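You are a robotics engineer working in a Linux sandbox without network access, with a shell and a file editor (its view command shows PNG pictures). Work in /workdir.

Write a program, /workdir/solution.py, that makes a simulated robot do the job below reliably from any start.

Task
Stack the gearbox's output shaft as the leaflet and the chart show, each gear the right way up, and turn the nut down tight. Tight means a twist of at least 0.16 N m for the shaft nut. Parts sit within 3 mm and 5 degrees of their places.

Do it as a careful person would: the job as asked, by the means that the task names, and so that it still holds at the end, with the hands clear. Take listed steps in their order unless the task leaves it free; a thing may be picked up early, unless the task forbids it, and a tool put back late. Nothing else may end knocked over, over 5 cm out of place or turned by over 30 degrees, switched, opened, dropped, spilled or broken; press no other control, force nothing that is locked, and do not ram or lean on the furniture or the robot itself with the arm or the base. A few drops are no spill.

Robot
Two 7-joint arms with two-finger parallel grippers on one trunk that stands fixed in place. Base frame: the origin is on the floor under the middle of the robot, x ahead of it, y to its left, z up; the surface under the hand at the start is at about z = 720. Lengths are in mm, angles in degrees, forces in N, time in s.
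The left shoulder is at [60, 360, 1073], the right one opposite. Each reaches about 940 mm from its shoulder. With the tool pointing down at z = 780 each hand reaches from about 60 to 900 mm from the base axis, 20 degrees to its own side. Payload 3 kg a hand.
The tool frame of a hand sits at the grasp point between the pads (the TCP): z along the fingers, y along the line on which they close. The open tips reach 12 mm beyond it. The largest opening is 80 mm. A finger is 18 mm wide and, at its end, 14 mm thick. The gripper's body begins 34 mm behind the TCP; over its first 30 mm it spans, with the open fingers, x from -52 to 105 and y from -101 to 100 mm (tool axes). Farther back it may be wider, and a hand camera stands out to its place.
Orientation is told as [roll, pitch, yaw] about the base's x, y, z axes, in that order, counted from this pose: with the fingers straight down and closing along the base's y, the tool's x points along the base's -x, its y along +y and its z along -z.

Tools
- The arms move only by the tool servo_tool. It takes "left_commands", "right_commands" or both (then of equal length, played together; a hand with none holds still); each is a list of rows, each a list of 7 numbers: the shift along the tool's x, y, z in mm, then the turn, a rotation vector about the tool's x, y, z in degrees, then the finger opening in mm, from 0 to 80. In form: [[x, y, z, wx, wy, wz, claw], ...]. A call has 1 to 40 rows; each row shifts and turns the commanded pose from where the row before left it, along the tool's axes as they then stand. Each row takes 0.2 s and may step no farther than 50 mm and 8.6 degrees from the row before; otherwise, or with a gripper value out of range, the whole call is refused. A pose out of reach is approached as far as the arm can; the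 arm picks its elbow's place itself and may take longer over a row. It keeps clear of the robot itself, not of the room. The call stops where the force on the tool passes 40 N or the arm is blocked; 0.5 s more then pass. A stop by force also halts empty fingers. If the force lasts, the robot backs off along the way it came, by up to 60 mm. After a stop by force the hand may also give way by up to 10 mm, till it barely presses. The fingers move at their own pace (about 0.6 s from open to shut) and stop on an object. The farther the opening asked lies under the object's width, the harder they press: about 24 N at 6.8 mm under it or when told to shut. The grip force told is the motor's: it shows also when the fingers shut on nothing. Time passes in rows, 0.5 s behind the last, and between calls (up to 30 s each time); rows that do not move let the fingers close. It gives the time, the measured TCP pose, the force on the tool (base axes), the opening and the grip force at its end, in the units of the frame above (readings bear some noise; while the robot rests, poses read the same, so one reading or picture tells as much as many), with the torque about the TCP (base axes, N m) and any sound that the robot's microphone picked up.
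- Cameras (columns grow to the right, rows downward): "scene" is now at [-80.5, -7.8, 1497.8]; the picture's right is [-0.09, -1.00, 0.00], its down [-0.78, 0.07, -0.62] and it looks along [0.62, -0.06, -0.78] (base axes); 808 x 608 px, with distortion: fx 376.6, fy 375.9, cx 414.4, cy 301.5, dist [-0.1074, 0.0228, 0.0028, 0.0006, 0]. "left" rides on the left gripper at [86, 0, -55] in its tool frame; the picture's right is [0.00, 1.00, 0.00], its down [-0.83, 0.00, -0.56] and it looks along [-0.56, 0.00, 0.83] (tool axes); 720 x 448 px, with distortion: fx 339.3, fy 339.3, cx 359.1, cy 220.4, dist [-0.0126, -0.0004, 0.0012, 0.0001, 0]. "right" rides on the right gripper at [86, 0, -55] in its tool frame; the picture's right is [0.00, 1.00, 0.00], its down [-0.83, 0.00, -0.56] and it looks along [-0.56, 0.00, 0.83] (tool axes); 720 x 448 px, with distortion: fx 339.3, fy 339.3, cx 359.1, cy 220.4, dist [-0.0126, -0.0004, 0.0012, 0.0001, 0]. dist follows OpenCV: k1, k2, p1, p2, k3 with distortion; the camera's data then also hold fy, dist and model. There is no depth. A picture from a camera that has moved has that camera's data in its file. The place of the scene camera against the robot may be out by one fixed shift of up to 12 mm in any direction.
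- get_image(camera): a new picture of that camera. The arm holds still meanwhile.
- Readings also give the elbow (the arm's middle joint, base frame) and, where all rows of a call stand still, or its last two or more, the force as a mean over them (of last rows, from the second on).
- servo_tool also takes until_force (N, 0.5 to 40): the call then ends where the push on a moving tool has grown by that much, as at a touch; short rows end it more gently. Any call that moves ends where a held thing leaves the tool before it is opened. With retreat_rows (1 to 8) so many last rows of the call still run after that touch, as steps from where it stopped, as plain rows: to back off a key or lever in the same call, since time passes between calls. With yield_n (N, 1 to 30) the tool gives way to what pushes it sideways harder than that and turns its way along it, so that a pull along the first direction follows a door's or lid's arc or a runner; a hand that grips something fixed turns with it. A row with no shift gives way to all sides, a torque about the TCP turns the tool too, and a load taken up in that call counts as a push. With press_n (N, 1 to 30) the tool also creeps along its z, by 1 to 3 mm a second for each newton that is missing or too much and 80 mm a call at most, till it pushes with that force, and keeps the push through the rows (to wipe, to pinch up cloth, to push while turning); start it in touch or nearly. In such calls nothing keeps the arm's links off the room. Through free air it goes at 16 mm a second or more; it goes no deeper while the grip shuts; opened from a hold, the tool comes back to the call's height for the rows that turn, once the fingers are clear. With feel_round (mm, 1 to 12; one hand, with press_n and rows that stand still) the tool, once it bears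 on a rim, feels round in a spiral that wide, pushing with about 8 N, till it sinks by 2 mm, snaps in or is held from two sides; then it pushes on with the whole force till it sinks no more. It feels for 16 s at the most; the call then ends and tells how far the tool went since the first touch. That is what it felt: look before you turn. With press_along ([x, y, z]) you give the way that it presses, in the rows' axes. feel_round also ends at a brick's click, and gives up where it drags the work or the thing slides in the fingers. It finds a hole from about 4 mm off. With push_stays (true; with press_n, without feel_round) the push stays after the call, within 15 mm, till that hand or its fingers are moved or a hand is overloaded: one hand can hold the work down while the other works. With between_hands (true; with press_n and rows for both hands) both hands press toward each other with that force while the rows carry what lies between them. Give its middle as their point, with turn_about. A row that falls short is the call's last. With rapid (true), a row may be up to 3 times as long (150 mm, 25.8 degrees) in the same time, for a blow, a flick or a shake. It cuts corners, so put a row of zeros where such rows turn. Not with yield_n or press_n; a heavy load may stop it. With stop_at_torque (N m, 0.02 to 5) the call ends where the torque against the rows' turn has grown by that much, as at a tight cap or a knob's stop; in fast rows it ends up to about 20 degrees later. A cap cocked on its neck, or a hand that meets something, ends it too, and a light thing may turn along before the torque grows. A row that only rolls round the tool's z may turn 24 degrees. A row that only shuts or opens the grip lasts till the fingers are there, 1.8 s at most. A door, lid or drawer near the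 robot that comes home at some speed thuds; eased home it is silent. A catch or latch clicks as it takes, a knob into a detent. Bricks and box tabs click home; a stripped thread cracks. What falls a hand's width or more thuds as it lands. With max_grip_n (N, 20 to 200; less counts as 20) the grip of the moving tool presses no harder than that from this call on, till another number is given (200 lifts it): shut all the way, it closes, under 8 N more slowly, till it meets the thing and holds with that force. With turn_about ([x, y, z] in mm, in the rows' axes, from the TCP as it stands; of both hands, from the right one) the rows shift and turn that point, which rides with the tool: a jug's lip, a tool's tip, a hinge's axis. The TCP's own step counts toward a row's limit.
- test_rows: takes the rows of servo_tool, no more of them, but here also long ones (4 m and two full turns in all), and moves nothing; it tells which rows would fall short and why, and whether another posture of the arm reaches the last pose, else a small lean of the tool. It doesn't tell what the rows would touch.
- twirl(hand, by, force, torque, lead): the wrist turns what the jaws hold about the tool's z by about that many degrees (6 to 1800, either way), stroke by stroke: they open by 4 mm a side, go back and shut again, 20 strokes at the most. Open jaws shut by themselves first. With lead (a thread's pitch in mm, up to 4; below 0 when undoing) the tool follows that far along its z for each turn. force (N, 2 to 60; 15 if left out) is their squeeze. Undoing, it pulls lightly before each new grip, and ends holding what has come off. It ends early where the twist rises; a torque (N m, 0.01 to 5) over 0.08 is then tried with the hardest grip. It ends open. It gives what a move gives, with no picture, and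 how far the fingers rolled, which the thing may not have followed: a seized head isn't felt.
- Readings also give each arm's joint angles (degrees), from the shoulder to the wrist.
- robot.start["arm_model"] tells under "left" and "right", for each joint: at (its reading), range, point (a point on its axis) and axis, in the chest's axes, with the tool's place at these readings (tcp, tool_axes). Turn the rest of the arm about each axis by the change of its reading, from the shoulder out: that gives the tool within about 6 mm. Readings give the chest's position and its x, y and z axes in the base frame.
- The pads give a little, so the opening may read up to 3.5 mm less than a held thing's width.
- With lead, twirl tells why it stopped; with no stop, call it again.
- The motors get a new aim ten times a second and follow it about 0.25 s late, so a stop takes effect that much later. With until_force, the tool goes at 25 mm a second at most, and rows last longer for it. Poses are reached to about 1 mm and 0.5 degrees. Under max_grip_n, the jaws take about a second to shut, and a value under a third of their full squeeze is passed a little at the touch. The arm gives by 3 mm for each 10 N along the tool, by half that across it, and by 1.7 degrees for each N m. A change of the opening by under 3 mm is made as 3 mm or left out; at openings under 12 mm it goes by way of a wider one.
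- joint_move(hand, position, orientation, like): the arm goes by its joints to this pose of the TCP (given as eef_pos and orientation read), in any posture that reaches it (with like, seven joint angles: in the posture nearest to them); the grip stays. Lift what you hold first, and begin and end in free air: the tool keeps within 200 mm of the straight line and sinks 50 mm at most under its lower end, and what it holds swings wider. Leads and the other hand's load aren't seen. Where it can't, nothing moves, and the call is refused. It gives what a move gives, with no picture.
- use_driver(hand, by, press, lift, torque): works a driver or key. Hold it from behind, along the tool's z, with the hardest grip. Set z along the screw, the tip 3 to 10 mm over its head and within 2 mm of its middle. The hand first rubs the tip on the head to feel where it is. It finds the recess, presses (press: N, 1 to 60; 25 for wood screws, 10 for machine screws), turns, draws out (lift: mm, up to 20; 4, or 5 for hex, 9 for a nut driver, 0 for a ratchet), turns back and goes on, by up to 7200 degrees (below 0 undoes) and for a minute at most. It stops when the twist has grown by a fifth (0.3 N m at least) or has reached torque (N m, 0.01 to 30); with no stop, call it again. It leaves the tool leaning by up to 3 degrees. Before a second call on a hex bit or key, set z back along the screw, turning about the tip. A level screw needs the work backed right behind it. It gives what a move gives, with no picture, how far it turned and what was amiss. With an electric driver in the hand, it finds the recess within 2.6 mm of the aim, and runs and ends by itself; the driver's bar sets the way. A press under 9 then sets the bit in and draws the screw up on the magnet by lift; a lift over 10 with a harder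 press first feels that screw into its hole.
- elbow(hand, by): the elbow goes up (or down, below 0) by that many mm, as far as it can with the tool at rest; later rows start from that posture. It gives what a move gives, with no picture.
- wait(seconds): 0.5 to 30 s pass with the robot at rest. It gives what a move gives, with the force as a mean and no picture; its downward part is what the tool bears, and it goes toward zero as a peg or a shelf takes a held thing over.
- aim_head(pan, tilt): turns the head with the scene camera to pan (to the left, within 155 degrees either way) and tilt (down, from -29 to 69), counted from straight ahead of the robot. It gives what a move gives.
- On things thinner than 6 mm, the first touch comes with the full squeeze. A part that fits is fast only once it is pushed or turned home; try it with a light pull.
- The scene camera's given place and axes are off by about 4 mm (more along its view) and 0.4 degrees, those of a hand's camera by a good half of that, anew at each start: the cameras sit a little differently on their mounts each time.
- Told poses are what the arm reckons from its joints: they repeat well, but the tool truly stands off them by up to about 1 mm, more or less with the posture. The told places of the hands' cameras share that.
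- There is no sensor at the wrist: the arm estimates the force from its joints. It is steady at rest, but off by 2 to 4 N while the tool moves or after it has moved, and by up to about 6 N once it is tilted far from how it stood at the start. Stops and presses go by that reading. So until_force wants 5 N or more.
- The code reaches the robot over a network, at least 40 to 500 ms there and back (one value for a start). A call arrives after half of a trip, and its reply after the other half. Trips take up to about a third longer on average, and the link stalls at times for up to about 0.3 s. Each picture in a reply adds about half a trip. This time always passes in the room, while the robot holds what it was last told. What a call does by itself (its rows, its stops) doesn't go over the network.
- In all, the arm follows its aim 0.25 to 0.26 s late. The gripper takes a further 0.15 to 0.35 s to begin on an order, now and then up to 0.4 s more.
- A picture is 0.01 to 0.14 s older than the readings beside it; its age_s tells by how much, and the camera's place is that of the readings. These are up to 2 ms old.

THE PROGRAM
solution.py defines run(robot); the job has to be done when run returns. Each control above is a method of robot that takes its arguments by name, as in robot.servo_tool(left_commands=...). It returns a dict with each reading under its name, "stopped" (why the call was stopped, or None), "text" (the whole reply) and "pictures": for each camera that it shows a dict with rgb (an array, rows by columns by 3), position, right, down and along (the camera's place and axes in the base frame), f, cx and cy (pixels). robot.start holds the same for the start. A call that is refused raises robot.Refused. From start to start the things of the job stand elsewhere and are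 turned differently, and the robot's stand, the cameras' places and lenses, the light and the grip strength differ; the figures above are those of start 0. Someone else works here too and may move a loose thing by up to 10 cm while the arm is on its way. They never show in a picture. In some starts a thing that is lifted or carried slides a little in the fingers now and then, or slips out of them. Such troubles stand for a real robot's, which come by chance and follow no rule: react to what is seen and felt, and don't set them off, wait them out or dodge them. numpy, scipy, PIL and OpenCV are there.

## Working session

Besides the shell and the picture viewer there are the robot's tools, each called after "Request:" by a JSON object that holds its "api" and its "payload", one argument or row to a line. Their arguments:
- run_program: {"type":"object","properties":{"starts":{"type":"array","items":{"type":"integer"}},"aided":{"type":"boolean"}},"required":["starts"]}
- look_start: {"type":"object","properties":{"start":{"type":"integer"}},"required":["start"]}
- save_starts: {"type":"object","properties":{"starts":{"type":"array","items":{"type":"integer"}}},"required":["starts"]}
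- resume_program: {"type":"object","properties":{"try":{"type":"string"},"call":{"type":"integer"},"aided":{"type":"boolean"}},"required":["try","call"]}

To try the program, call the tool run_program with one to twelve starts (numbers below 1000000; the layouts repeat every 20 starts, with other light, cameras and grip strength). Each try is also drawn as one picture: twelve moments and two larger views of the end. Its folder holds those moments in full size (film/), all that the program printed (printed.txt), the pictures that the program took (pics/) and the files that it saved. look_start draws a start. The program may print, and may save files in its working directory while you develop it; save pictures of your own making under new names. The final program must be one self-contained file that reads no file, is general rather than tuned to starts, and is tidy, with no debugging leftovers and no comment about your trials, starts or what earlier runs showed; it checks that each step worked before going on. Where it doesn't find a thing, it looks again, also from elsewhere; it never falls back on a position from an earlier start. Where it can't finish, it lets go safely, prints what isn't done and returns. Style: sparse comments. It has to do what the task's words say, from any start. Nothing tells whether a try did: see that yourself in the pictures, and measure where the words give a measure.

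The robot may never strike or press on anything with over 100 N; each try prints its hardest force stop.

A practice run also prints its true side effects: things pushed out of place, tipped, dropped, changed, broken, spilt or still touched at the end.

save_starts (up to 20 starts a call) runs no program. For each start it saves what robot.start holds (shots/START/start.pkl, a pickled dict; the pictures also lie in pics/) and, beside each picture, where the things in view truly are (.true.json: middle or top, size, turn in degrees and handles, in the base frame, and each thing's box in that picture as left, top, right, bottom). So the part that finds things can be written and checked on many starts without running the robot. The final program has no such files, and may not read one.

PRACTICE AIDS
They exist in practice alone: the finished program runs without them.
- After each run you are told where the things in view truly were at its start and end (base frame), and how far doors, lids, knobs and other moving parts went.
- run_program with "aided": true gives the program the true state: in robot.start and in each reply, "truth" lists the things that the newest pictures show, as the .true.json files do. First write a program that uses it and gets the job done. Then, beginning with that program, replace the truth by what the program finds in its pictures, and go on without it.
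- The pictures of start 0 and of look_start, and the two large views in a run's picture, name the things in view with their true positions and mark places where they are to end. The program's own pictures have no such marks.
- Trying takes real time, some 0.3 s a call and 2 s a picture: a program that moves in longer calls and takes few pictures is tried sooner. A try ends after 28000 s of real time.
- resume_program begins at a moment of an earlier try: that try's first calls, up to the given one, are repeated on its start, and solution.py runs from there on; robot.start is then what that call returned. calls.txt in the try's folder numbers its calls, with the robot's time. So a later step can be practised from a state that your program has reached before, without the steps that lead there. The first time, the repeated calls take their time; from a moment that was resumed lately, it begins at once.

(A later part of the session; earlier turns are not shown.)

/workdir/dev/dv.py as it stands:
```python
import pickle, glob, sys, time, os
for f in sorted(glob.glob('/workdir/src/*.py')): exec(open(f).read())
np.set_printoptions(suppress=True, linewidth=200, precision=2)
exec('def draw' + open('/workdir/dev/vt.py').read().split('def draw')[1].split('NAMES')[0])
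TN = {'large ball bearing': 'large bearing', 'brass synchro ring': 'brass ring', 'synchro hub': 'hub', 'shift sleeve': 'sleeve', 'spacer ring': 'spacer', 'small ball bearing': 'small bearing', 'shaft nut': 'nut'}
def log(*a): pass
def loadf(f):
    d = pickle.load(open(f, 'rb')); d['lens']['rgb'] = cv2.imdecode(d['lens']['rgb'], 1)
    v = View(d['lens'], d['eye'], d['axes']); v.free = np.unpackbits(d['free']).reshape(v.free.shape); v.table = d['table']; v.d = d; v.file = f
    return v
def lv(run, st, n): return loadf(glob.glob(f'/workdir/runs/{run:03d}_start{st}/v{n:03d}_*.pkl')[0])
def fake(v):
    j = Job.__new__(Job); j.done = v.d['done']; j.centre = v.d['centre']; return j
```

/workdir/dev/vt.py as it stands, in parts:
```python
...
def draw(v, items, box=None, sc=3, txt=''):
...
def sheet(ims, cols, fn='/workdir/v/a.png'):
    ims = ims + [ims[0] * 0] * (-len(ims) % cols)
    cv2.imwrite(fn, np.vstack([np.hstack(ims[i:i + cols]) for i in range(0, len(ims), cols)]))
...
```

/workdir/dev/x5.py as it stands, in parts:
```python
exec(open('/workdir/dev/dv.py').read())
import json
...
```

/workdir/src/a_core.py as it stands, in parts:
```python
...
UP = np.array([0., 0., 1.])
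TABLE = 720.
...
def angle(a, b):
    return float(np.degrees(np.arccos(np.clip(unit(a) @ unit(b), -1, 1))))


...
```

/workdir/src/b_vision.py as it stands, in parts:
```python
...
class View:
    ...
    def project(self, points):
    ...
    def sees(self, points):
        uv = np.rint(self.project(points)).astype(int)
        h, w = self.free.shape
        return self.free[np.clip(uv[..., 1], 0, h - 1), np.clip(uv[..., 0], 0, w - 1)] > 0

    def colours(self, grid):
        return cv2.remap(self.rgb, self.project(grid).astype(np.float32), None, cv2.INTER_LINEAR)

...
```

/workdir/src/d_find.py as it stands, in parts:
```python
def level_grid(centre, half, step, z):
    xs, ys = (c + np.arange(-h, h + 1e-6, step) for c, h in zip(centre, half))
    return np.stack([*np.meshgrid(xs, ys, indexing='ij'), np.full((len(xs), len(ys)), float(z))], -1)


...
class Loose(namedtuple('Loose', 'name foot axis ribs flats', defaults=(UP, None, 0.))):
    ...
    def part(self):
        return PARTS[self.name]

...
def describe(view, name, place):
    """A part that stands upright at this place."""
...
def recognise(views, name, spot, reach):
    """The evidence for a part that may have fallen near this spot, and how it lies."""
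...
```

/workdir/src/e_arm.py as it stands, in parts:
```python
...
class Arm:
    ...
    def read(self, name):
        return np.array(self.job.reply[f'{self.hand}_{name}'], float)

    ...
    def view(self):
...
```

```bash
cd /workdir; W=165 dev/lg 017 26 'DROP|ODD \[\(|finds|pose.*True|TROUBLE [^i]|GOT|GIVEUP|meet|passed|refit' | sed 's/\.0\b//g'
```

```text
[90 v19] DROP nut washer 158 29 0
[124 v25] ODD [(nut washer, [730, -200, 725], 10)]
[138 v26] pose 84.57 [729.91 -200.07 723.52] [0.15 -0.02 0.99] True [(true, [730, -200, 725], 10)]
[147 v27] pose 93.66 [729.4 -199.86 723.66] [0.16 -0.04 0.99] True [(true, [730, -200, 725], 10)]
[150 v28] refit [729.2 -200.05 725.17] [0.17 -0.03 0.99]
[163 v29] GOT nut washer 1 [(nut washer, 0)]
[201 v30] DROP first gear 178 18 0
[270 v38] GOT first gear 1 [(first gear, 0)]
[297 v39] TROUBLE the needle bearing is not in the fingers
[362 v46] DROP needle bearing 167 7 0
[424 v54] GOT needle bearing 2 [(needle bearing, 0)]
[467 v55] DROP brass ring 168 6 0
[534 v63] GOT brass ring 1 [(brass synchro ring, 0)]
[534 v63] TROUBLE there is no room to set the brass ring down
[563 v69] finds [(1, [484, -111, 728], 33, 1), (1, [484, -111, 726], 33, 1), (183, [547, 48, 745], 5, 0), (1, [625, 660, 771], 39, 0), (0, [5
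[601 v71] GOT brass ring 2 [(brass synchro ring, 0)]
[601 v71] TROUBLE there is no room to set the brass ring down
[629 v77] finds [(114, [548, 46, 750], 44, 0), (1, [478, -109, 738], 39, 1), (1, [483, -110, 727], 34, 1), (10, [666, 670, 764], 83, 0), (1, 
[666 v83] TROUBLE no brass ring was found
[703 v89] finds [(184, [543, 50, 758], 2, 0), (1, [477, -107, 740], 41, 1), (0, [478, -109, 745], 58, 1), (2, [577, 651, 745], 47, 0), (15, [
[741 v95] TROUBLE no brass ring was found
[757 v95] GIVEUP brass ring
[784 v96] DROP fourth gear 170 23 0
[845 v104] GOT fourth gear 1 [(fourth gear, 0)]
[880 v105] DROP thrust washer 134 20 0
[945 v113] GOT thrust washer 1 []
[945 v113] TROUBLE there is no room to set the thrust washer down
[972 v119] finds [(113, [542, 51, 764], 4, 0), (172, [482, -113, 736], 2, 1), (214, [481, -112, 739], 3, 1), (46, [441, 149, 761], 36, 0), (1
[1001 v120] TROUBLE the thrust washer is not in the fingers
[1036 v126] finds [(110, [542, 51, 764], 4, 0), (153, [483, -113, 736], 2, 1), (189, [482, -113, 738], 1, 1), (2, [624, 667, 759], 79, 0), (1
[1065 v127] TROUBLE the thrust washer is not in the fingers
[1102 v133] finds [(110, [544, 48, 756], 3, 0), (141, [483, -114, 735], 4, 1), (188, [481, -112, 743], 7, 1), (4, [645, 683, 742], 54, 0), (1
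[1132 v134] TROUBLE the thrust washer is not in the fingers
[1145 v134] GIVEUP thrust washer
[1170 v135] DROP third gear 270 26 0.14
[1232 v143] GOT third gear 1 []
[1272 v144] DROP sleeve 186 42 0
[1307 v150] ODD [(thrust washer, [749, -297, 722], 180), (sleeve, [709, -308, 739], 8)]
[1319 v151] pose 439.93 [707.36 -307.75 739.68] [0.12 -0.07 0.99] True [(true, [709, -308, 739], 8)]
[1325 v152] refit [707.94 -307.82 740.49] [0.13 -0.07 0.99]
[1337 v153] GOT sleeve 1 [(shift sleeve, 0)]
[1374 v154] DROP spacer 254 38 0
[1407 v160] ODD [(thrust washer, [749, -298, 722], 180), (spacer, [639, -257, 729], 10)]
[1420 v161] pose 134.31 [639.15 -257.67 729.83] [-0.18 0.02 0.98] True [(true, [639, -257, 729], 10)]
[1423 v162] refit [639.32 -257.45 730.27] [-0.19 0.01 0.98]
[1462 v164] GOT spacer 1 [(spacer ring, 1)]
[1503 v165] DROP hub 132 18 0
[1537 v171] ODD [(thrust washer, [749, -298, 722], 180)]
[1565 v173] GOT hub 1 [(synchro hub, 0)]
[1599 v174] DROP small bearing 260 43 0
[1633 v180] ODD [(thrust washer, [749, -298, 722], 180)]
[1666 v182] GOT small bearing 1 [(small ball bearing, 0)]
[1704 v183] DROP large bearing 247 5 0
[1766 v191] GOT large bearing 1 [(large ball bearing, 180)]
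[1803 v192] DROP second gear 149 34 0
[1866 v200] GOT second gear 1 []
[1904 v201] DROP nut 182 0 0
[1963 v208] TROUBLE stopped in row 3 (right hand): the held thing left the tool; the commanded pose is now the measured one
[1997 v214] finds [(8, [527, 38, 746], 69, 0), (6, [474, -109, 771], 151, 1), (5, [474, -108, 771], 154, 1), (2, [564, -330, 731], 100, 0), (
[2034 v220] TROUBLE no nut was found
[2072 v226] finds [(12, [530, 37, 735], 89, 0), (6, [474, -108, 767], 171, 1), (5, [475, -108, 770], 153, 1), (2, [566, -328, 728], 101, 0), 
[2108 v232] TROUBLE no nut was found
[2146 v238] finds [(7, [528, 40, 751], 161, 0), (4, [473, -109, 768], 171, 1), (6, [473, -118, 762], 13, 1), (2, [563, -330, 732], 99, 0), (2
[2183 v244] TROUBLE no nut was found
[2199 v244] GIVEUP nut
```

```bash
cd /workdir && for s in 28 29 31; do echo == $s; W=150 dev/lg 017 $s 'DROP|ODD \[\(|finds|pose.*True|TROUBLE [^i]|GIVEUP|meet|passed' | sed 's/\.0\b//g' | awk '/DROP/{d=$0; next} {if(d!=""){print d; d=""} print}'; done
```

```text
== 28
[77 v19] DROP hub 145 31 0
[136 v27] TROUBLE stopped in row 7 (left hand): the held thing left the tool; the commanded pose is now the measured one
[221 v36] DROP needle bearing 188 35 0
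[251 v42] ODD [(needle bearing, [594, -95, 734], 180)]
[311 v45] DROP nut 261 38 0
[337 v51] ODD [(needle bearing, [461, -114, 734], 180)]
[337 v51] finds [(1, [685, 608, 742], 47, 0), (12, [588, -15, 731], 86, 0), (4, [601, -328, 760], 166, 1), (10, [563, -538, 741.
[357 v52] pose 0.69 [375.49 77.18 733.62] [0.76 -0.01 0.65] True []
[357 v52] TROUBLE the nut is not where it was
[383 v58] ODD [(needle bearing, [461, -114, 734], 180)]
[383 v58] finds [(2, [685, 606, 744], 48, 0), (12, [573, -10, 742], 117, 0), (27, [376, 65, 736], 79, 1), (10, [562, -541, 735
[383 v58] TROUBLE the nut is out of reach
[418 v64] ODD [(needle bearing, [461, -114, 734], 180)]
[418 v64] finds [(3, [698, 619, 742], 120, 0), (8, [579, -15, 725], 147, 0), (27, [376, 177, 733], 81, 0), (44, [725, 219, 753
[436 v65] pose 24.94 [339.23 164.16 758.47] [0.75 -0. 0.66] True []
[448 v66] pose nan [352.36 176.75 734.23] [0.13 0.11 -0.98] True []
[456 v67] pose 20.31 [318.97 139.47 741.7] [-0.83 0.02 -0.55] True []
[459 v67] TROUBLE the nut is out of reach
[486 v73] ODD [(needle bearing, [461, -114, 734], 180)]
[486 v73] finds [(2, [686, 610, 740], 47, 0), (3, [598, -327, 764], 171, 1), (17, [597, 61, 737], 97, 0), (4, [727, 717, 733],
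[486 v73] TROUBLE the nut is out of reach
[504 v73] GIVEUP nut
[525 v74] DROP sleeve 239 19 0
[551 v80] ODD [(needle bearing, [461, -114, 734], 180), (sleeve, [591, -568, 730], 180)]
[612 v83] DROP first gear 265 34 0
[638 v89] ODD [(needle bearing, [461, -114, 734], 180), (sleeve, [621, -174, 730], 180)]
[698 v92] DROP nut washer 270 11 0.02
[728 v98] ODD [(needle bearing, [461, -114, 734], 180), (sleeve, [620, -174, 730], 180), (nut washer, [682, -177, 724], 171)]
[740 v99] pose 95.90 [683.56 -177.15 723.21] [-0.16 0.01 0.99] True [(true, [682, -177, 724], 171)]
[748 v100] pose 91.61 [683.42 -176.94 723.18] [-0.17 -0.01 0.98] True [(true, [682, -177, 724], 171)]
[880 v112] DROP second gear 270 28 0.16
[905 v118] finds [(266, [579, -285, 734], 0, 1), (37, [612, -179, 741], 152, 1), (38, [599, -167, 764], 148, 0), (17, [680, 610,
[931 v119] TROUBLE the second gear is not where it was
[961 v125] finds [(258, [580, -285, 734], 0, 2), (37, [613, -179, 739], 153, 1), (40, [607, -168, 748], 152, 0), (14, [675, 602,
[961 v125] TROUBLE the second gear is out of reach
[1004 v131] finds [(266, [578, -286, 734], 0, 2), (16, [686, 615, 765], 115, 0), (36, [613, -180, 740], 27, 1), (42, [607, -170,
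[1004 v131] TROUBLE the second gear is out of reach
[1048 v137] finds [(265, [579, -286, 734], 0, 2), (33, [612, -180, 741], 27, 1), (15, [686, 616, 761], 114, 0), (37, [602, -170,
[1048 v137] TROUBLE the second gear is out of reach
[1076 v137] GIVEUP second gear
[1355 v165] DROP brass ring 164 36 0
[1398 v172] pose 267.22 [699.66 130.13 732.7] [-0.28 0.03 0.96] True []
[1408 v173] pose 195.79 [698.83 128.08 732.6] [-0.3 0.01 0.95] True []
[1457 v176] DROP spacer 270 7 0
[1531 v184] TROUBLE stopped in row 4 (right hand): the held thing left the tool; the commanded pose is now the measured one
== 29
[78 v19] DROP needle bearing 270 26 0.08
[103 v25] ODD [(needle bearing, [802, 263, 738], 90)]
[165 v28] DROP sleeve 151 12 0
[197 v34] ODD [(needle bearing, [802, 263, 738], 90)]
[255 v37] DROP thrust washer 270 10 0.26
[298 v44] TROUBLE the thrust washer is not where it was
[330 v50] finds [(188, [641, -183, 718], 3, 1), (110, [699, 716, 749], 67, 0), (1, [621, 579, 764], 47, 0), (217, [530, -246, 74
[662 v80] DROP nut 270 44 0.31
[706 v87] pose 78.31 [832.2 -159.15 727.09] [-0.05 0.01 -1.] True []
[716 v88] pose 84.53 [832.07 -160.38 725.73] [0.03 0.01 -1.] True []
[744 v90] pose 104.28 [476.72 -130.22 727.06] [0.02 0.02 -1.] True []
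[753 v91] meet right -0.12 [34. -10. -9. 143. 107. 71. 89.]
[757 v91] meet left 0.94 [23. -18. -26. 150. 83. 86. 2.]
[762 v92] passed [0.6 -0.08 -0.4] [0. 1. 0.04]
[810 v94] DROP brass ring 132 9 0
[853 v101] pose 274.24 [773.07 159.05 727.81] [0.09 -0.02 1.] True []
[861 v102] pose 255.10 [773.48 158.77 728.07] [0.09 -0.01 1.] True []
[910 v105] DROP nut washer 156 35 0
[965 v113] TROUBLE there is no room to set the nut washer down
[1005 v120] pose 124.20 [399.85 -500. 719.66] [-0.06 -0.04 1.] True []
[1008 v120] TROUBLE the nut washer is out of reach
[1046 v127] pose 122.13 [399.58 -502.09 724.47] [0.05 0.03 1.] True []
[1094 v130] DROP fourth gear 184 14 0
[1156 v138] TROUBLE stopped in row 7 (right hand): the held thing left the tool; the commanded pose is now the measured one
[1248 v147] DROP third gear 241 29 0
[1288 v154] pose 62.18 [612.21 172.22 741.24] [0.04 0.22 -0.97] True []
[1300 v155] pose 44.62 [609.97 161.39 739.46] [0.02 0.16 -0.99] True []
[1310 v156] meet left 0.58 [33. -10. -8. 143. 107. 71. -1.]
[1314 v156] meet right 2.47 [21. -17. -24. 150. 83. 87. 92.]
[1321 v157] passed [3.3 -5.52 -2.61] [0.02 -1. -0.03]
[1376 v159] DROP large bearing 270 41 0.25
[1402 v165] TROUBLE the large bearing is out of reach
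[1435 v171] TROUBLE the large bearing is out of reach
[1466 v177] TROUBLE the large bearing is out of reach
[1500 v183] TROUBLE the large bearing is out of reach
[1513 v183] GIVEUP large bearing
[1532 v184] DROP first gear 204 6 0
[1560 v190] finds [(101, [498, -333, 737], 173, 0), (119, [495, -333, 747], 169, 0), (179, [633, -181, 738], 8, 1), (266, [691, 21
[1588 v191] pose 106.98 [492.98 -330.72 742.56] [0.11 -0.09 -0.99] True []
[1602 v192] meet right 0.24 [34. -10. -9. 143. 107. 71. 89.]
[1607 v192] meet left 1.77 [23. -18. -26. 150. 83. 86. 2.]
[1612 v193] passed [-0.51 4.85 1.84] [0.01 1. 0.01]
== 31
[163 v28] DROP nut 270 3 0.57
[196 v34] TROUBLE the nut is out of reach
[242 v41] pose 43.18 [464.03 39.47 726.32] [0.33 0.12 0.94] True []
[308 v45] DROP nut washer 218 10 0
[364 v53] TROUBLE there is no room to set the nut washer down
[388 v59] finds [(1, [541, 756, 737], 47, 0), (56, [513, 302, 727], 5, 1), (24, [480, 141, 744], 69, 0), (44, [410, 74, 729], 
[407 v60] pose 18.61 [473.15 -59.01 762.06] [0.32 0.65 0.69] True [(true, [491, 148, 927], 59)]
[421 v61] pose 3.62 [470.14 -65.95 747.42] [0.01 0.05 1.] True [(true, [491, 148, 927], 59)]
[421 v61] TROUBLE the nut washer is not where it was
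[453 v67] finds [(5, [603, 787, 724], 16, 0), (20, [479, 156, 730], 48, 0), (30, [469, 118, 731], 69, 0), (32, [274, 27, 737],
[473 v68] pose 0.64 [270.96 10.62 733.15] [0.78 0.01 0.62] True [(true, [491, 148, 927], 59)]
[473 v68] TROUBLE the nut washer is not where it was
[500 v74] finds [(53, [604, 775, 744], 76, 0), (78, [624, 833, 732], 60, 0), (27, [277, 174, 746], 56, 0), (49, [507, 300, 742
[500 v74] TROUBLE the nut washer is out of reach
[518 v74] GIVEUP nut washer
[636 v84] DROP fourth gear 180 28 0
[663 v90] ODD [(needle bearing, [390, -161, 734], 180)]
[723 v93] DROP large bearing 155 34 0
[749 v99] ODD [(needle bearing, [390, -161, 734], 180)]
[808 v102] DROP brass ring 270 23 0.35
[832 v108] ODD [(needle bearing, [390, -161, 734], 180)]
[891 v111] DROP small bearing 270 42 0.29
[917 v117] ODD [(needle bearing, [390, -161, 734], 180), (small bearing, [359, 233, 740], 34), (nut washer, [2568, 160, 1], 180)]
[930 v118] pose 178.95 [358.04 234.18 740.01] [-0.4 -0.39 0.83] True [(true, [359, 233, 740], 34)]
[938 v119] pose 326.51 [358.14 233.54 740.19] [-0.4 -0.4 0.82] True [(true, [359, 233, 740], 34)]
[984 v122] DROP hub 193 21 0
[1009 v128] ODD [(needle bearing, [390, -161, 734], 180), (hub, [676, 269, 731], 173), (nut washer, [2568, 160, 1], 180)]
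[1024 v129] pose 181.98 [675.47 268.81 732.02] [0.11 -0.04 0.99] True [(true, [676, 269, 731], 173)]
[1071 v132] DROP thrust washer 270 4 0.19
[1098 v138] ODD [(thrust washer, [577, -25, 726], 172), (needle bearing, [390, -161, 734], 180), (hub, [363, -78, 728], 180), (nut w
[1110 v139] pose 165.83 [577.54 -25.3 726.33] [-0.12 0.03 0.99] True [(true, [577, -25, 726], 172)]
[1122 v140] pose 189.83 [576.4 -25.8 725.85] [-0.14 0.04 0.99] True [(true, [577, -25, 726], 172)]
[1174 v143] DROP sleeve 270 28 0.04
[1204 v149] ODD [(thrust washer, [544, 389, 722], 180), (needle bearing, [390, -161, 734], 180), (hub, [363, -78, 728], 180), (nut w
[1270 v152] DROP second gear 224 20 0
[1296 v158] ODD [(thrust washer, [544, 389, 722], 180), (needle bearing, [390, -161, 734], 180), (hub, [363, -78, 728], 180), (nut w
[1363 v161] DROP first gear 179 2 0
[1390 v167] ODD [(thrust washer, [544, 389, 722], 180), (needle bearing, [390, -161, 734], 180), (hub, [363, -78, 728], 180), (nut w
[1421 v169] TROUBLE stopped (right hand): the held thing left the tool; the commanded pose is now the measured one
[1447 v175] ODD [(thrust washer, [544, 389, 722], 180), (needle bearing, [390, -161, 734], 180), (hub, [363, -78, 728], 180), (nut w
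[1470 v176] TROUBLE stopped in row 3 (right hand): the held thing left the tool; the commanded pose is now the measured one
[1499 v182] ODD [(thrust washer, [544, 389, 722], 180), (needle bearing, [390, -161, 734], 180), (hub, [363, -78, 728], 180), (nut w
[1561 v185] DROP third gear 181 42 0
[1587 v191] ODD [(thrust washer, [544, 389, 722], 180), (needle bearing, [390, -161, 734], 180), (hub, [363, -78, 728], 180), (nut w
```

```bash
cd /workdir && W=190 dev/lg 017 29 . | sed -n '/^\[706 /,/^\[79[0-9] /p' | grep -v -E 'look|colour' | cut -c1-170; W=150 dev/lg 017 29 'GOT (third|first)'; W=150 dev/lg 017 29 . | grep -B1 -E 'GOT (third|first)' | grep hold; sed -n '/def draw/,/^NAMES/p' dev/vt.py; cat dev/m.py
```

```text
[706 v87] pose 78.31 [832.2 -159.15 727.09] [-0.05 0.01 -1.] True []
[710 v87] plan nut [237.23 -159.41] right 8.74 [-0. -10. -15.] [17. 71. -2. 57. -4. 44. 34.]
[716 v88] pose 84.53 [832.07 -160.38 725.73] [0.03 0.01 -1.] True []
[719 v89] refit [832.39 -160.03 726.63] [0.01 0. -1.]
[722 v89] grip 30.3 23.3 [-2. -2. 2.8] [1.35 0.33 6.53] [18. 69. -5. 62. -4. 38. 35.]
[726 v89] aside nut [-117.35 -130.26] -18.53 [-0. -13. 0.] [59. 33. -25. 138. 0. 14. 98.]
[735 v89] stop stopped in row 11 (right hand): the force on the tool changed by as much as [-117.57 -130.46 19.9] [-1.6 -2.9 2.4]
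[739 v89] plan nut [-117.19 -130.44] right -0.99 [0. 0. 0.] [13. 31. 11. 137. -26. 14. 48.]
[744 v90] pose 104.28 [476.72 -130.22 727.06] [0.02 0.02 -1.] True []
[747 v91] refit [477.71 -130.18 726.83] [0.02 0. -1.]
[750 v91] grip 30.3 23.1 [-0.1 -2.4 3.3] [-0.26 -0.52 5.17] [12. 31. 12. 137. -32. 12. 53.]
[753 v91] meet right -0.12 [34. -10. -9. 143. 107. 71. 89.]
[757 v91] meet left 0.94 [23. -18. -26. 150. 83. 86. 2.]
[762 v92] passed [0.6 -0.08 -0.4] [0. 1. 0.04]
[767 v92] grip 27.2 22.8 [-1.6 -0.3 2.] [0.86 0.19 16.8] [33. -12. -10. 144. 103. 70. 0.]
[779 v93] hold [-0.35 -0.13 -0.2] [-0.88 -0.2] [0.49 0.48 0.49 0.29 0.26]
[779 v93] GOT nut 1 []
[779 v93] aside nut [59.28 449.74] -17.17 [-0. -1. 0.] [-9. 41. 0. 113. 0. 25. -9.]
[787 v93] stop stopped in row 11 (left hand): the force on the tool changed by as much as [60.73 449.54 17.2] [-0.9 0.7 -0.4]
[791 v93] plan brass ring [123.73 165.76] left 0.38 [0. 0. -96.] [16. 52. -0. 91. -0. 37. -80.]
[1339 v158] GOT third gear 1 []
[1630 v194] GOT first gear 1 []
[1339 v158] hold [-2.64 -0.07 3.48] [2.36 -0.19] [0.31 0.31 0.17 0.16 0.18]
[1630 v194] hold [-5.11 0.04 0.13] [9.48 0.2] [0.45 0.45 0.25 0.44 0.17]
def draw(v, items, box=None, sc=3, txt=''):
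    im = cv2.resize(v.rgb[:, :, ::-1].astype(np.uint8), None, fx=sc, fy=sc, interpolation=cv2.INTER_CUBIC)
    m = cv2.resize(v.free, None, fx=sc, fy=sc, interpolation=cv2.INTER_NEAREST)
    im[cv2.morphologyEx(m, cv2.MORPH_GRADIENT, np.ones((2, 2), np.uint8)) > 0] = (255, 0, 255)
    for sh, f in items:
        Q = tipped(f.axis); P, T, W = sh.outline(Q.T @ (v.eye - f.foot), 2.0); P = f.foot + P @ Q.T
        for u in v.project(P[v.sees(P)]): cv2.circle(im, tuple(np.rint(((u + 0.5) * sc - 0.5) * 16).astype(int)), 12, (0, 255, 0), -1, cv2.LINE_AA, 4)
    if box is not None:
        c = v.project(items[0][1].foot + items[0][0].height * UP * 0.6) * sc; im = cv2.getRectSubPix(im, (int(box[0] * sc), int(box[1] * sc)), (float(round(c[0])), float(round(c[1]))))
    im = im[::-1, ::-1].copy(); cv2.putText(im, txt, (3, 14), 0, 0.5, (0, 255, 255), 1)
    return im
def sheet(ims, cols, fn='/workdir/v/a.png'):
    ims = ims + [ims[0] * 0] * (-len(ims) % cols)
    cv2.imwrite(fn, np.vstack([np.hstack(ims[i:i + cols]) for i in range(0, len(ims), cols)]))
NAMES = {'bearing': 'large bearing', 'washer': 'thrust washer', 'needle': 'needle bearing', 'gear1': 'first gear', 'ring': 'brass ring', 'hub': 'hub', 'sleeve': 'sleeve', 'ring2': 'brass ring', 'needle2': 'needle bearing', 'gear2': 'second gear', 'washer2': 'thrust washer', 'gear3': 'third gear', 'spacer': 'spacer', 'gear4': 'fourth gear', 'small': 'small bearing', 'nutw': 'nut washer', 'nut': 'nut'}
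#!/usr/bin/env python3
import sys, cv2, numpy as np, os
# usage: m.py out cols scale files...
out, cols, sc = sys.argv[1], int(sys.argv[2]), float(sys.argv[3])
ims=[]
for f in sys.argv[4:]:
    crop=None
    if '@' in f: f,c=f.split('@'); crop=list(map(int,c.split(',')))
    im=cv2.imread(f)
    if 'scene' not in f and 'film' not in f and not os.environ.get('NOROT'): im=im[::-1,::-1]
    if crop: im=im[crop[1]:crop[3],crop[0]:crop[2]]
    im=cv2.resize(im,None,fx=sc,fy=sc,interpolation=cv2.INTER_CUBIC if sc>1 else cv2.INTER_AREA)
    cv2.putText(im,os.path.basename(f),(3,14),0,0.5,(0,255,255),1); ims.append(im)
H=max(i.shape[0] for i in ims); W=max(i.shape[1] for i in ims)
rows=-(-len(ims)//cols); o=np.zeros((rows*H,cols*W,3),np.uint8)
for k,i in enumerate(ims): o[k//cols*H:k//cols*H+i.shape[0],k%cols*W:k%cols*W+i.shape[1]]=i
cv2.imwrite(out,o)
```

```bash
cd /workdir && cat > dev/sv.py <<'EOF'
#!/usr/bin/env python3
# sv.py cols scale run:start:n[@x,y,z,half] ...
exec(open('/workdir/dev/dv.py').read())
cols, sc = int(sys.argv[1]), float(sys.argv[2]); ims=[]
for a in sys.argv[3:]:
    a, _, c = a.partition('@'); v = lv(*map(int, a.split(':')))
    im = v.rgb[:, :, ::-1].astype(np.uint8)
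    if c:
        *p, h = map(float, c.split(',')); u = v.project(np.array(p))
        im = cv2.resize(cv2.getRectSubPix(im, (int(2*h), int(2*h)), tuple(u)), (int(300*sc),)*2, interpolation=cv2.INTER_CUBIC)
    else: im = cv2.resize(im, None, fx=sc, fy=sc, interpolation=cv2.INTER_AREA)
    im = im[::-1, ::-1].copy(); cv2.putText(im, a, (3, 14), 0, 0.5, (0, 255, 255), 1); ims.append(im)
sheet(ims, cols)
EOF
chmod +x dev/sv.py; OMP_NUM_THREADS=1 dev/sv.py 2 0.9 17:26:209 17:26:212 17:29:160 17:29:163 17:29:158 17:29:194
```

```text
(no output)
```

View /workdir/v/a.png

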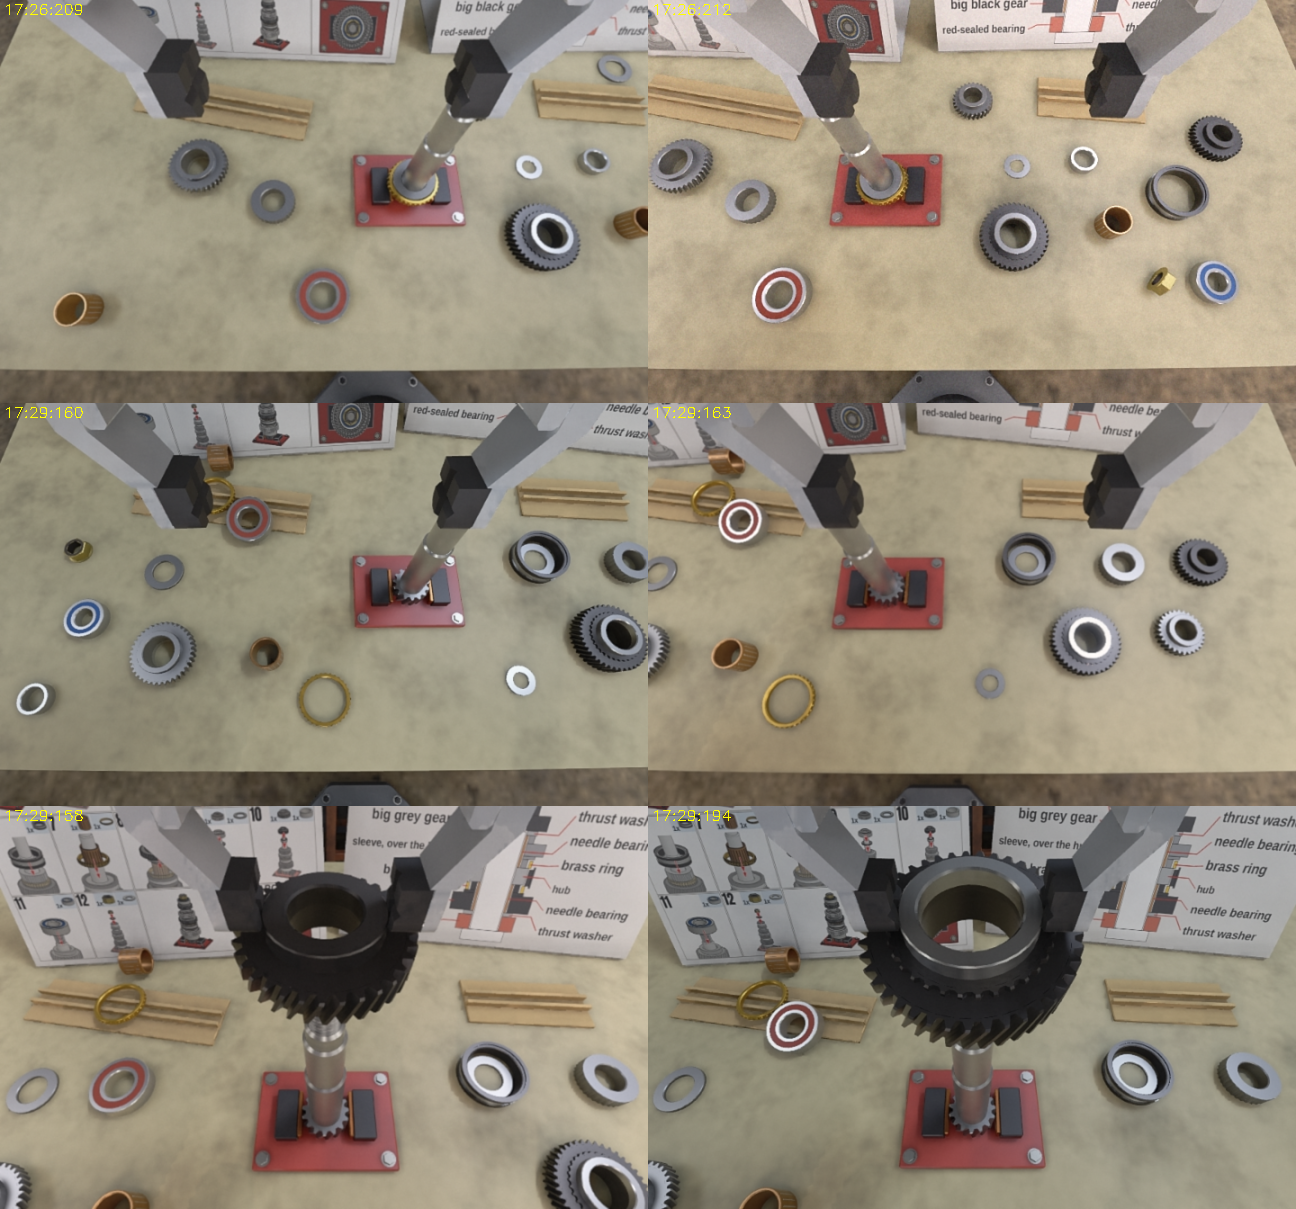

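```bash
cd /workdir && cat > dev/hm.py <<'EOF'
exec(open('/workdir/dev/dv.py').read())
ims=[]
for a in sys.argv[1:]:
    r,s,n = map(int,a.split(':'))
    fs = sorted(glob.glob(f'/workdir/runs/{r:03d}_start{s}/v*_overlook.pkl'))
    before=[loadf(f) for f in fs[:6]]; after=[lv(r,s,n-5+i) for i in range(6)]; centre=after[0].d['centre']
    grid = level_grid(centre, (330, 750), 2, TABLE + 12)
    change, weight, col, tb = 0, 1e-12, 0, 0
    for old, new in zip(before, after):
        a, b = (np.log((view.colours(grid) + 8) / (view.table + 8)) for view in (old, new))
        tints = new.tints(grid)
        near = (old.sees(grid) & new.sees(grid)) * (400 / np.linalg.norm(grid - new.eye, axis=2)) ** 6
        differs = np.linalg.norm(cv2.GaussianBlur(a - b, (0, 0), 1), axis=2) > 0.16
        change, weight = change + near * differs * (1 - tints['table'] - tints['board']), weight + near
        col = col + near[...,None]*new.colours(grid); tb = tb + near*old.tints(grid)['table']*(a.mean(2)>-0.35)
    ims += [(col/weight[...,None])[::-1,::-1,::-1].astype(np.uint8), np.dstack([tb/weight*150, change/weight*255, change/weight*255])[::-1,::-1].astype(np.uint8)]
    print(centre)
sheet(ims,2)
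EOF
OMP_NUM_THREADS=1 python3 dev/hm.py 17:26:214 17:29:50 17:31:59
```

```text
[544.48  49.96]
[594.97   0.26]
[494.57 149.76]
```

View /workdir/v/a.png

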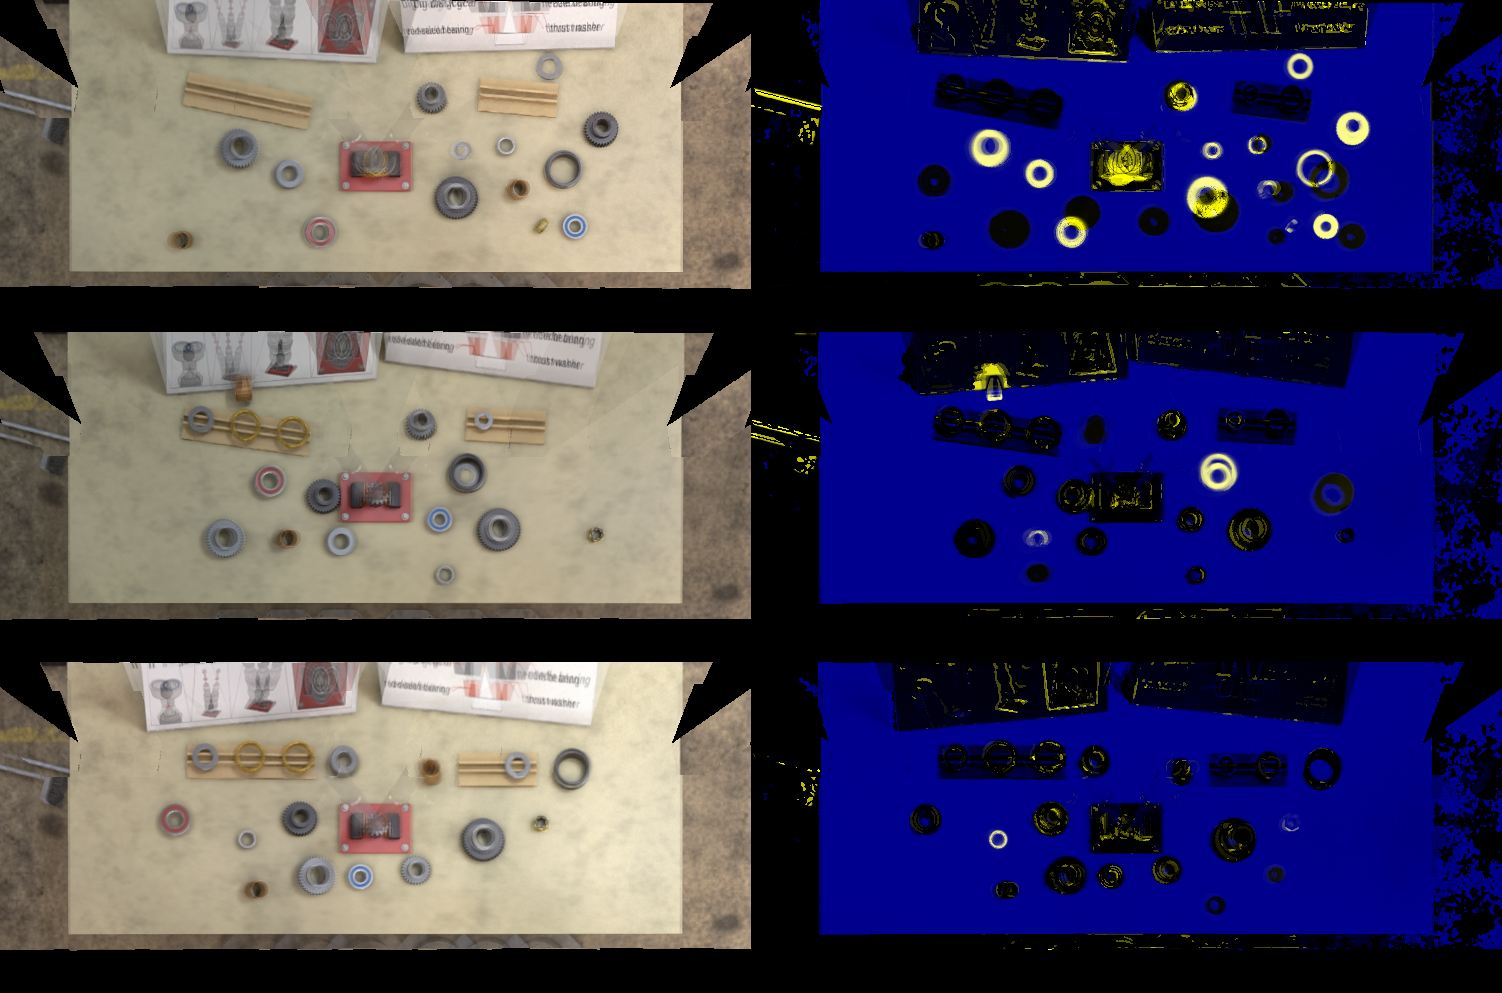

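```bash
cd /workdir && cat > /tmp/t.py <<'EOF'
exec(open('/workdir/dev/dv.py').read())
ims=[]
for s,n,name,spot in ((29,120,'nut washer',[400,-500,722]),(29,127,'nut washer',[400,-500,722]),(31,41,'nut',[464,39,726]),(29,154,'third gear',[612,172,741]),(29,155,'third gear',[610,161,739]),(29,191,'first gear',[493,-331,742]),(28,173,'brass ring',[699,128,733]),(26,39,'needle bearing',[491,-265,734])):
    v = lv(17,s,n)
    e, th = recognise([v], name, np.array(spot,float), 15)
    print(name, round(e), th.middle, round(angle(th.axis,UP),1), describe(v,name,th.foot[:2]))
    ims.append(draw(v,[(th.part.shape,th)],(180,180),2,f'{s}:{n}'))
sheet(ims,4)
EOF
OMP_NUM_THREADS=1 python3 /tmp/t.py; W=200 dev/lg 017 26 . | sed -n '/^\[28[0-9] /,/^\[36[0-9] /p' | head -14;  W=200 dev/lg 017 29 . | sed -n '/^\[99[0-9] /,/^\[107[0-9] /p' | head -24
```

```text
nut washer 124 [ 399.38 -499.81  720.36] 3.3 Loose(name='nut washer', foot=array([ 399.46, -499.81,  733.  ]), axis=array([0., 0., 1.]), ribs=np.float64(269.0), flats=0.0)
nut washer 122 [ 399.52 -502.65  725.4 ] 3.9 Loose(name='nut washer', foot=array([ 399.45, -502.72,  733.  ]), axis=array([0., 0., 1.]), ribs=np.float64(90.0), flats=0.0)
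nut 45 [463.83  39.2  727.64] 15.6 Loose(name='nut', foot=array([462.18,  38.64, 720.  ]), axis=array([0., 0., 1.]), ribs=None, flats=57.0)
third gear 62 [612.23 172.11 741.09] 167.1 Loose(name='third gear', foot=array([611.85, 169.79, 720.  ]), axis=array([0., 0., 1.]), ribs=None, flats=0.0)
third gear 41 [609.05 160.59 740.26] 172.5 Loose(name='third gear', foot=array([609.45, 159.29, 720.  ]), axis=array([0., 0., 1.]), ribs=None, flats=0.0)
first gear 107 [ 492.99 -330.77  742.52] 171.7 Loose(name='first gear', foot=array([ 491.35, -329.47,  720.  ]), axis=array([0., 0., 1.]), ribs=None, flats=0.0)
brass ring 197 [698.79 128.04 732.64] 17.4 Loose(name='brass ring', foot=array([699.86, 128.  , 733.4 ]), axis=array([0., 0., 1.]), ribs=np.float64(90.0), flats=0.0)
needle bearing 256 [ 490.38 -264.86  734.5 ] 0.0 Loose(name='needle bearing', foot=array([ 490.38, -264.86,  720.  ]), axis=array([0., 0., 1.]), ribs=None, flats=0.0)
[282 v38] stop stopped in row 11 (right hand): the force on the tool changed by as much as [-66.78 -161.56 33.8] [2.2 -0.1 -7.8]
[285 v38] plan needle bearing [-53.68 -314.29] right -0.66 [0. 0. 0.] [13. 26. 0. 145. 0. 9. 13.]
[289 v39] pose 255.87 [490.4 -264.8 734.5] [0. 0. 1.] False [(true, [491.0, -265.0, 734.0], 0)]
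[289 v39] look [(needle bearing, (14.8)), (large bearing, (0.0))] [0.86 -0.53]
[297 v39] grip 0.0 34.2 [-0.1 0. 0.8] [-0.51 0.45 26.2] [12. 26. 0. 145. 0. 8. 12.]
[297 v39] TROUBLE the needle bearing is not in the fingers
[334 v45] stock 17 17 [11.8 12.8 13.9 22.1 9.5 16.7 11.6 9.5 13.9 10.9 12.8 11.4 10.1 13.6 18.9 8.9 5.2]
[334 v45] ODD []
[334 v45] plan needle bearing [-1.1 -239.5] right -0.77 [0. 0. 0.] [19. 32. 0. 132. 0. 16. 19.]
[346 v46] pose 236.40 [541.22 -189.28 734.5] [0. 0. 1.] False [(true, [543.0, -189.0, 734.0], 0)]
[346 v46] look [(needle bearing, (14.9)), (large bearing, (0.0))] [-1.59 0.22]
[354 v46] grip 35.0 44.1 [1.4 -1.6 -0.5] [0.46 0.23 26.] [19. 32. 0. 132. -1. 16. 20.]
[362 v46] DROP needle bearing 167 7 0
[993 v119] stock 16 17 [14.4 12.6 9.3 24.3 10.1 15.8 10.4 10.1 9.3 15.1 12.6 15.1 10.3 9.6 12.3 7.6 6.9]
[993 v119] ODD []
[993 v119] plan nut washer [-197.06 -501.35] right -1.17 [0. 0. 0.] [-23. 24. 0. 157. 0. -2. -23.]
[1005 v120] pose 124.20 [399.85 -500. 719.66] [-0.06 -0.04 1.] True []
[1008 v120] TROUBLE the nut washer is out of reach
[1033 v126] stock 16 17 [14.3 12.5 9. 23.9 10. 15.7 10.9 10. 9. 14.5 12.5 15.5 10.1 9.3 12.3 7.1 7.1]
[1033 v126] ODD []
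[1033 v126] plan nut washer [-196.96 -500.72] right -2.04 [0. 0. 90.] [-28. 25. -1. 156. -27. -1. -92.]
[1046 v127] pose 122.13 [399.58 -502.09 724.47] [0.05 0.03 1.] True []
[1049 v128] refit [399.53 -499.55 721.33] [0. -0.01 1.]
[1053 v128] stop stopped in row 6 (right hand): the force on the tool changed by as much as [-195.37 -499.86 12.6] [-2.3 -2.1 3.2]
[1054 v128] grip 34.7 23.0 [-2.1 -2.4 2.9] [0.07 0.03 12.77] [-31. 25. 1. 155. -29. 0. -90.]
[1062 v129] hold [0.48 -0.3 -0.36] [-0.13 0.03] [0.47 0.46 0.47 0.24 0.33]
[1062 v129] GOT nut washer 3 []
[1062 v129] aside nut washer [-116.48 -130.59] -21.83 [0. -0. 0.] [44. 32. -11. 137. 26. 13. 70.]
[1071 v129] stop stopped in row 12 (right hand): the force on the tool changed by as much as [-116.87 -130.16 12.5] [-1.3 -2.5 3.6]
```

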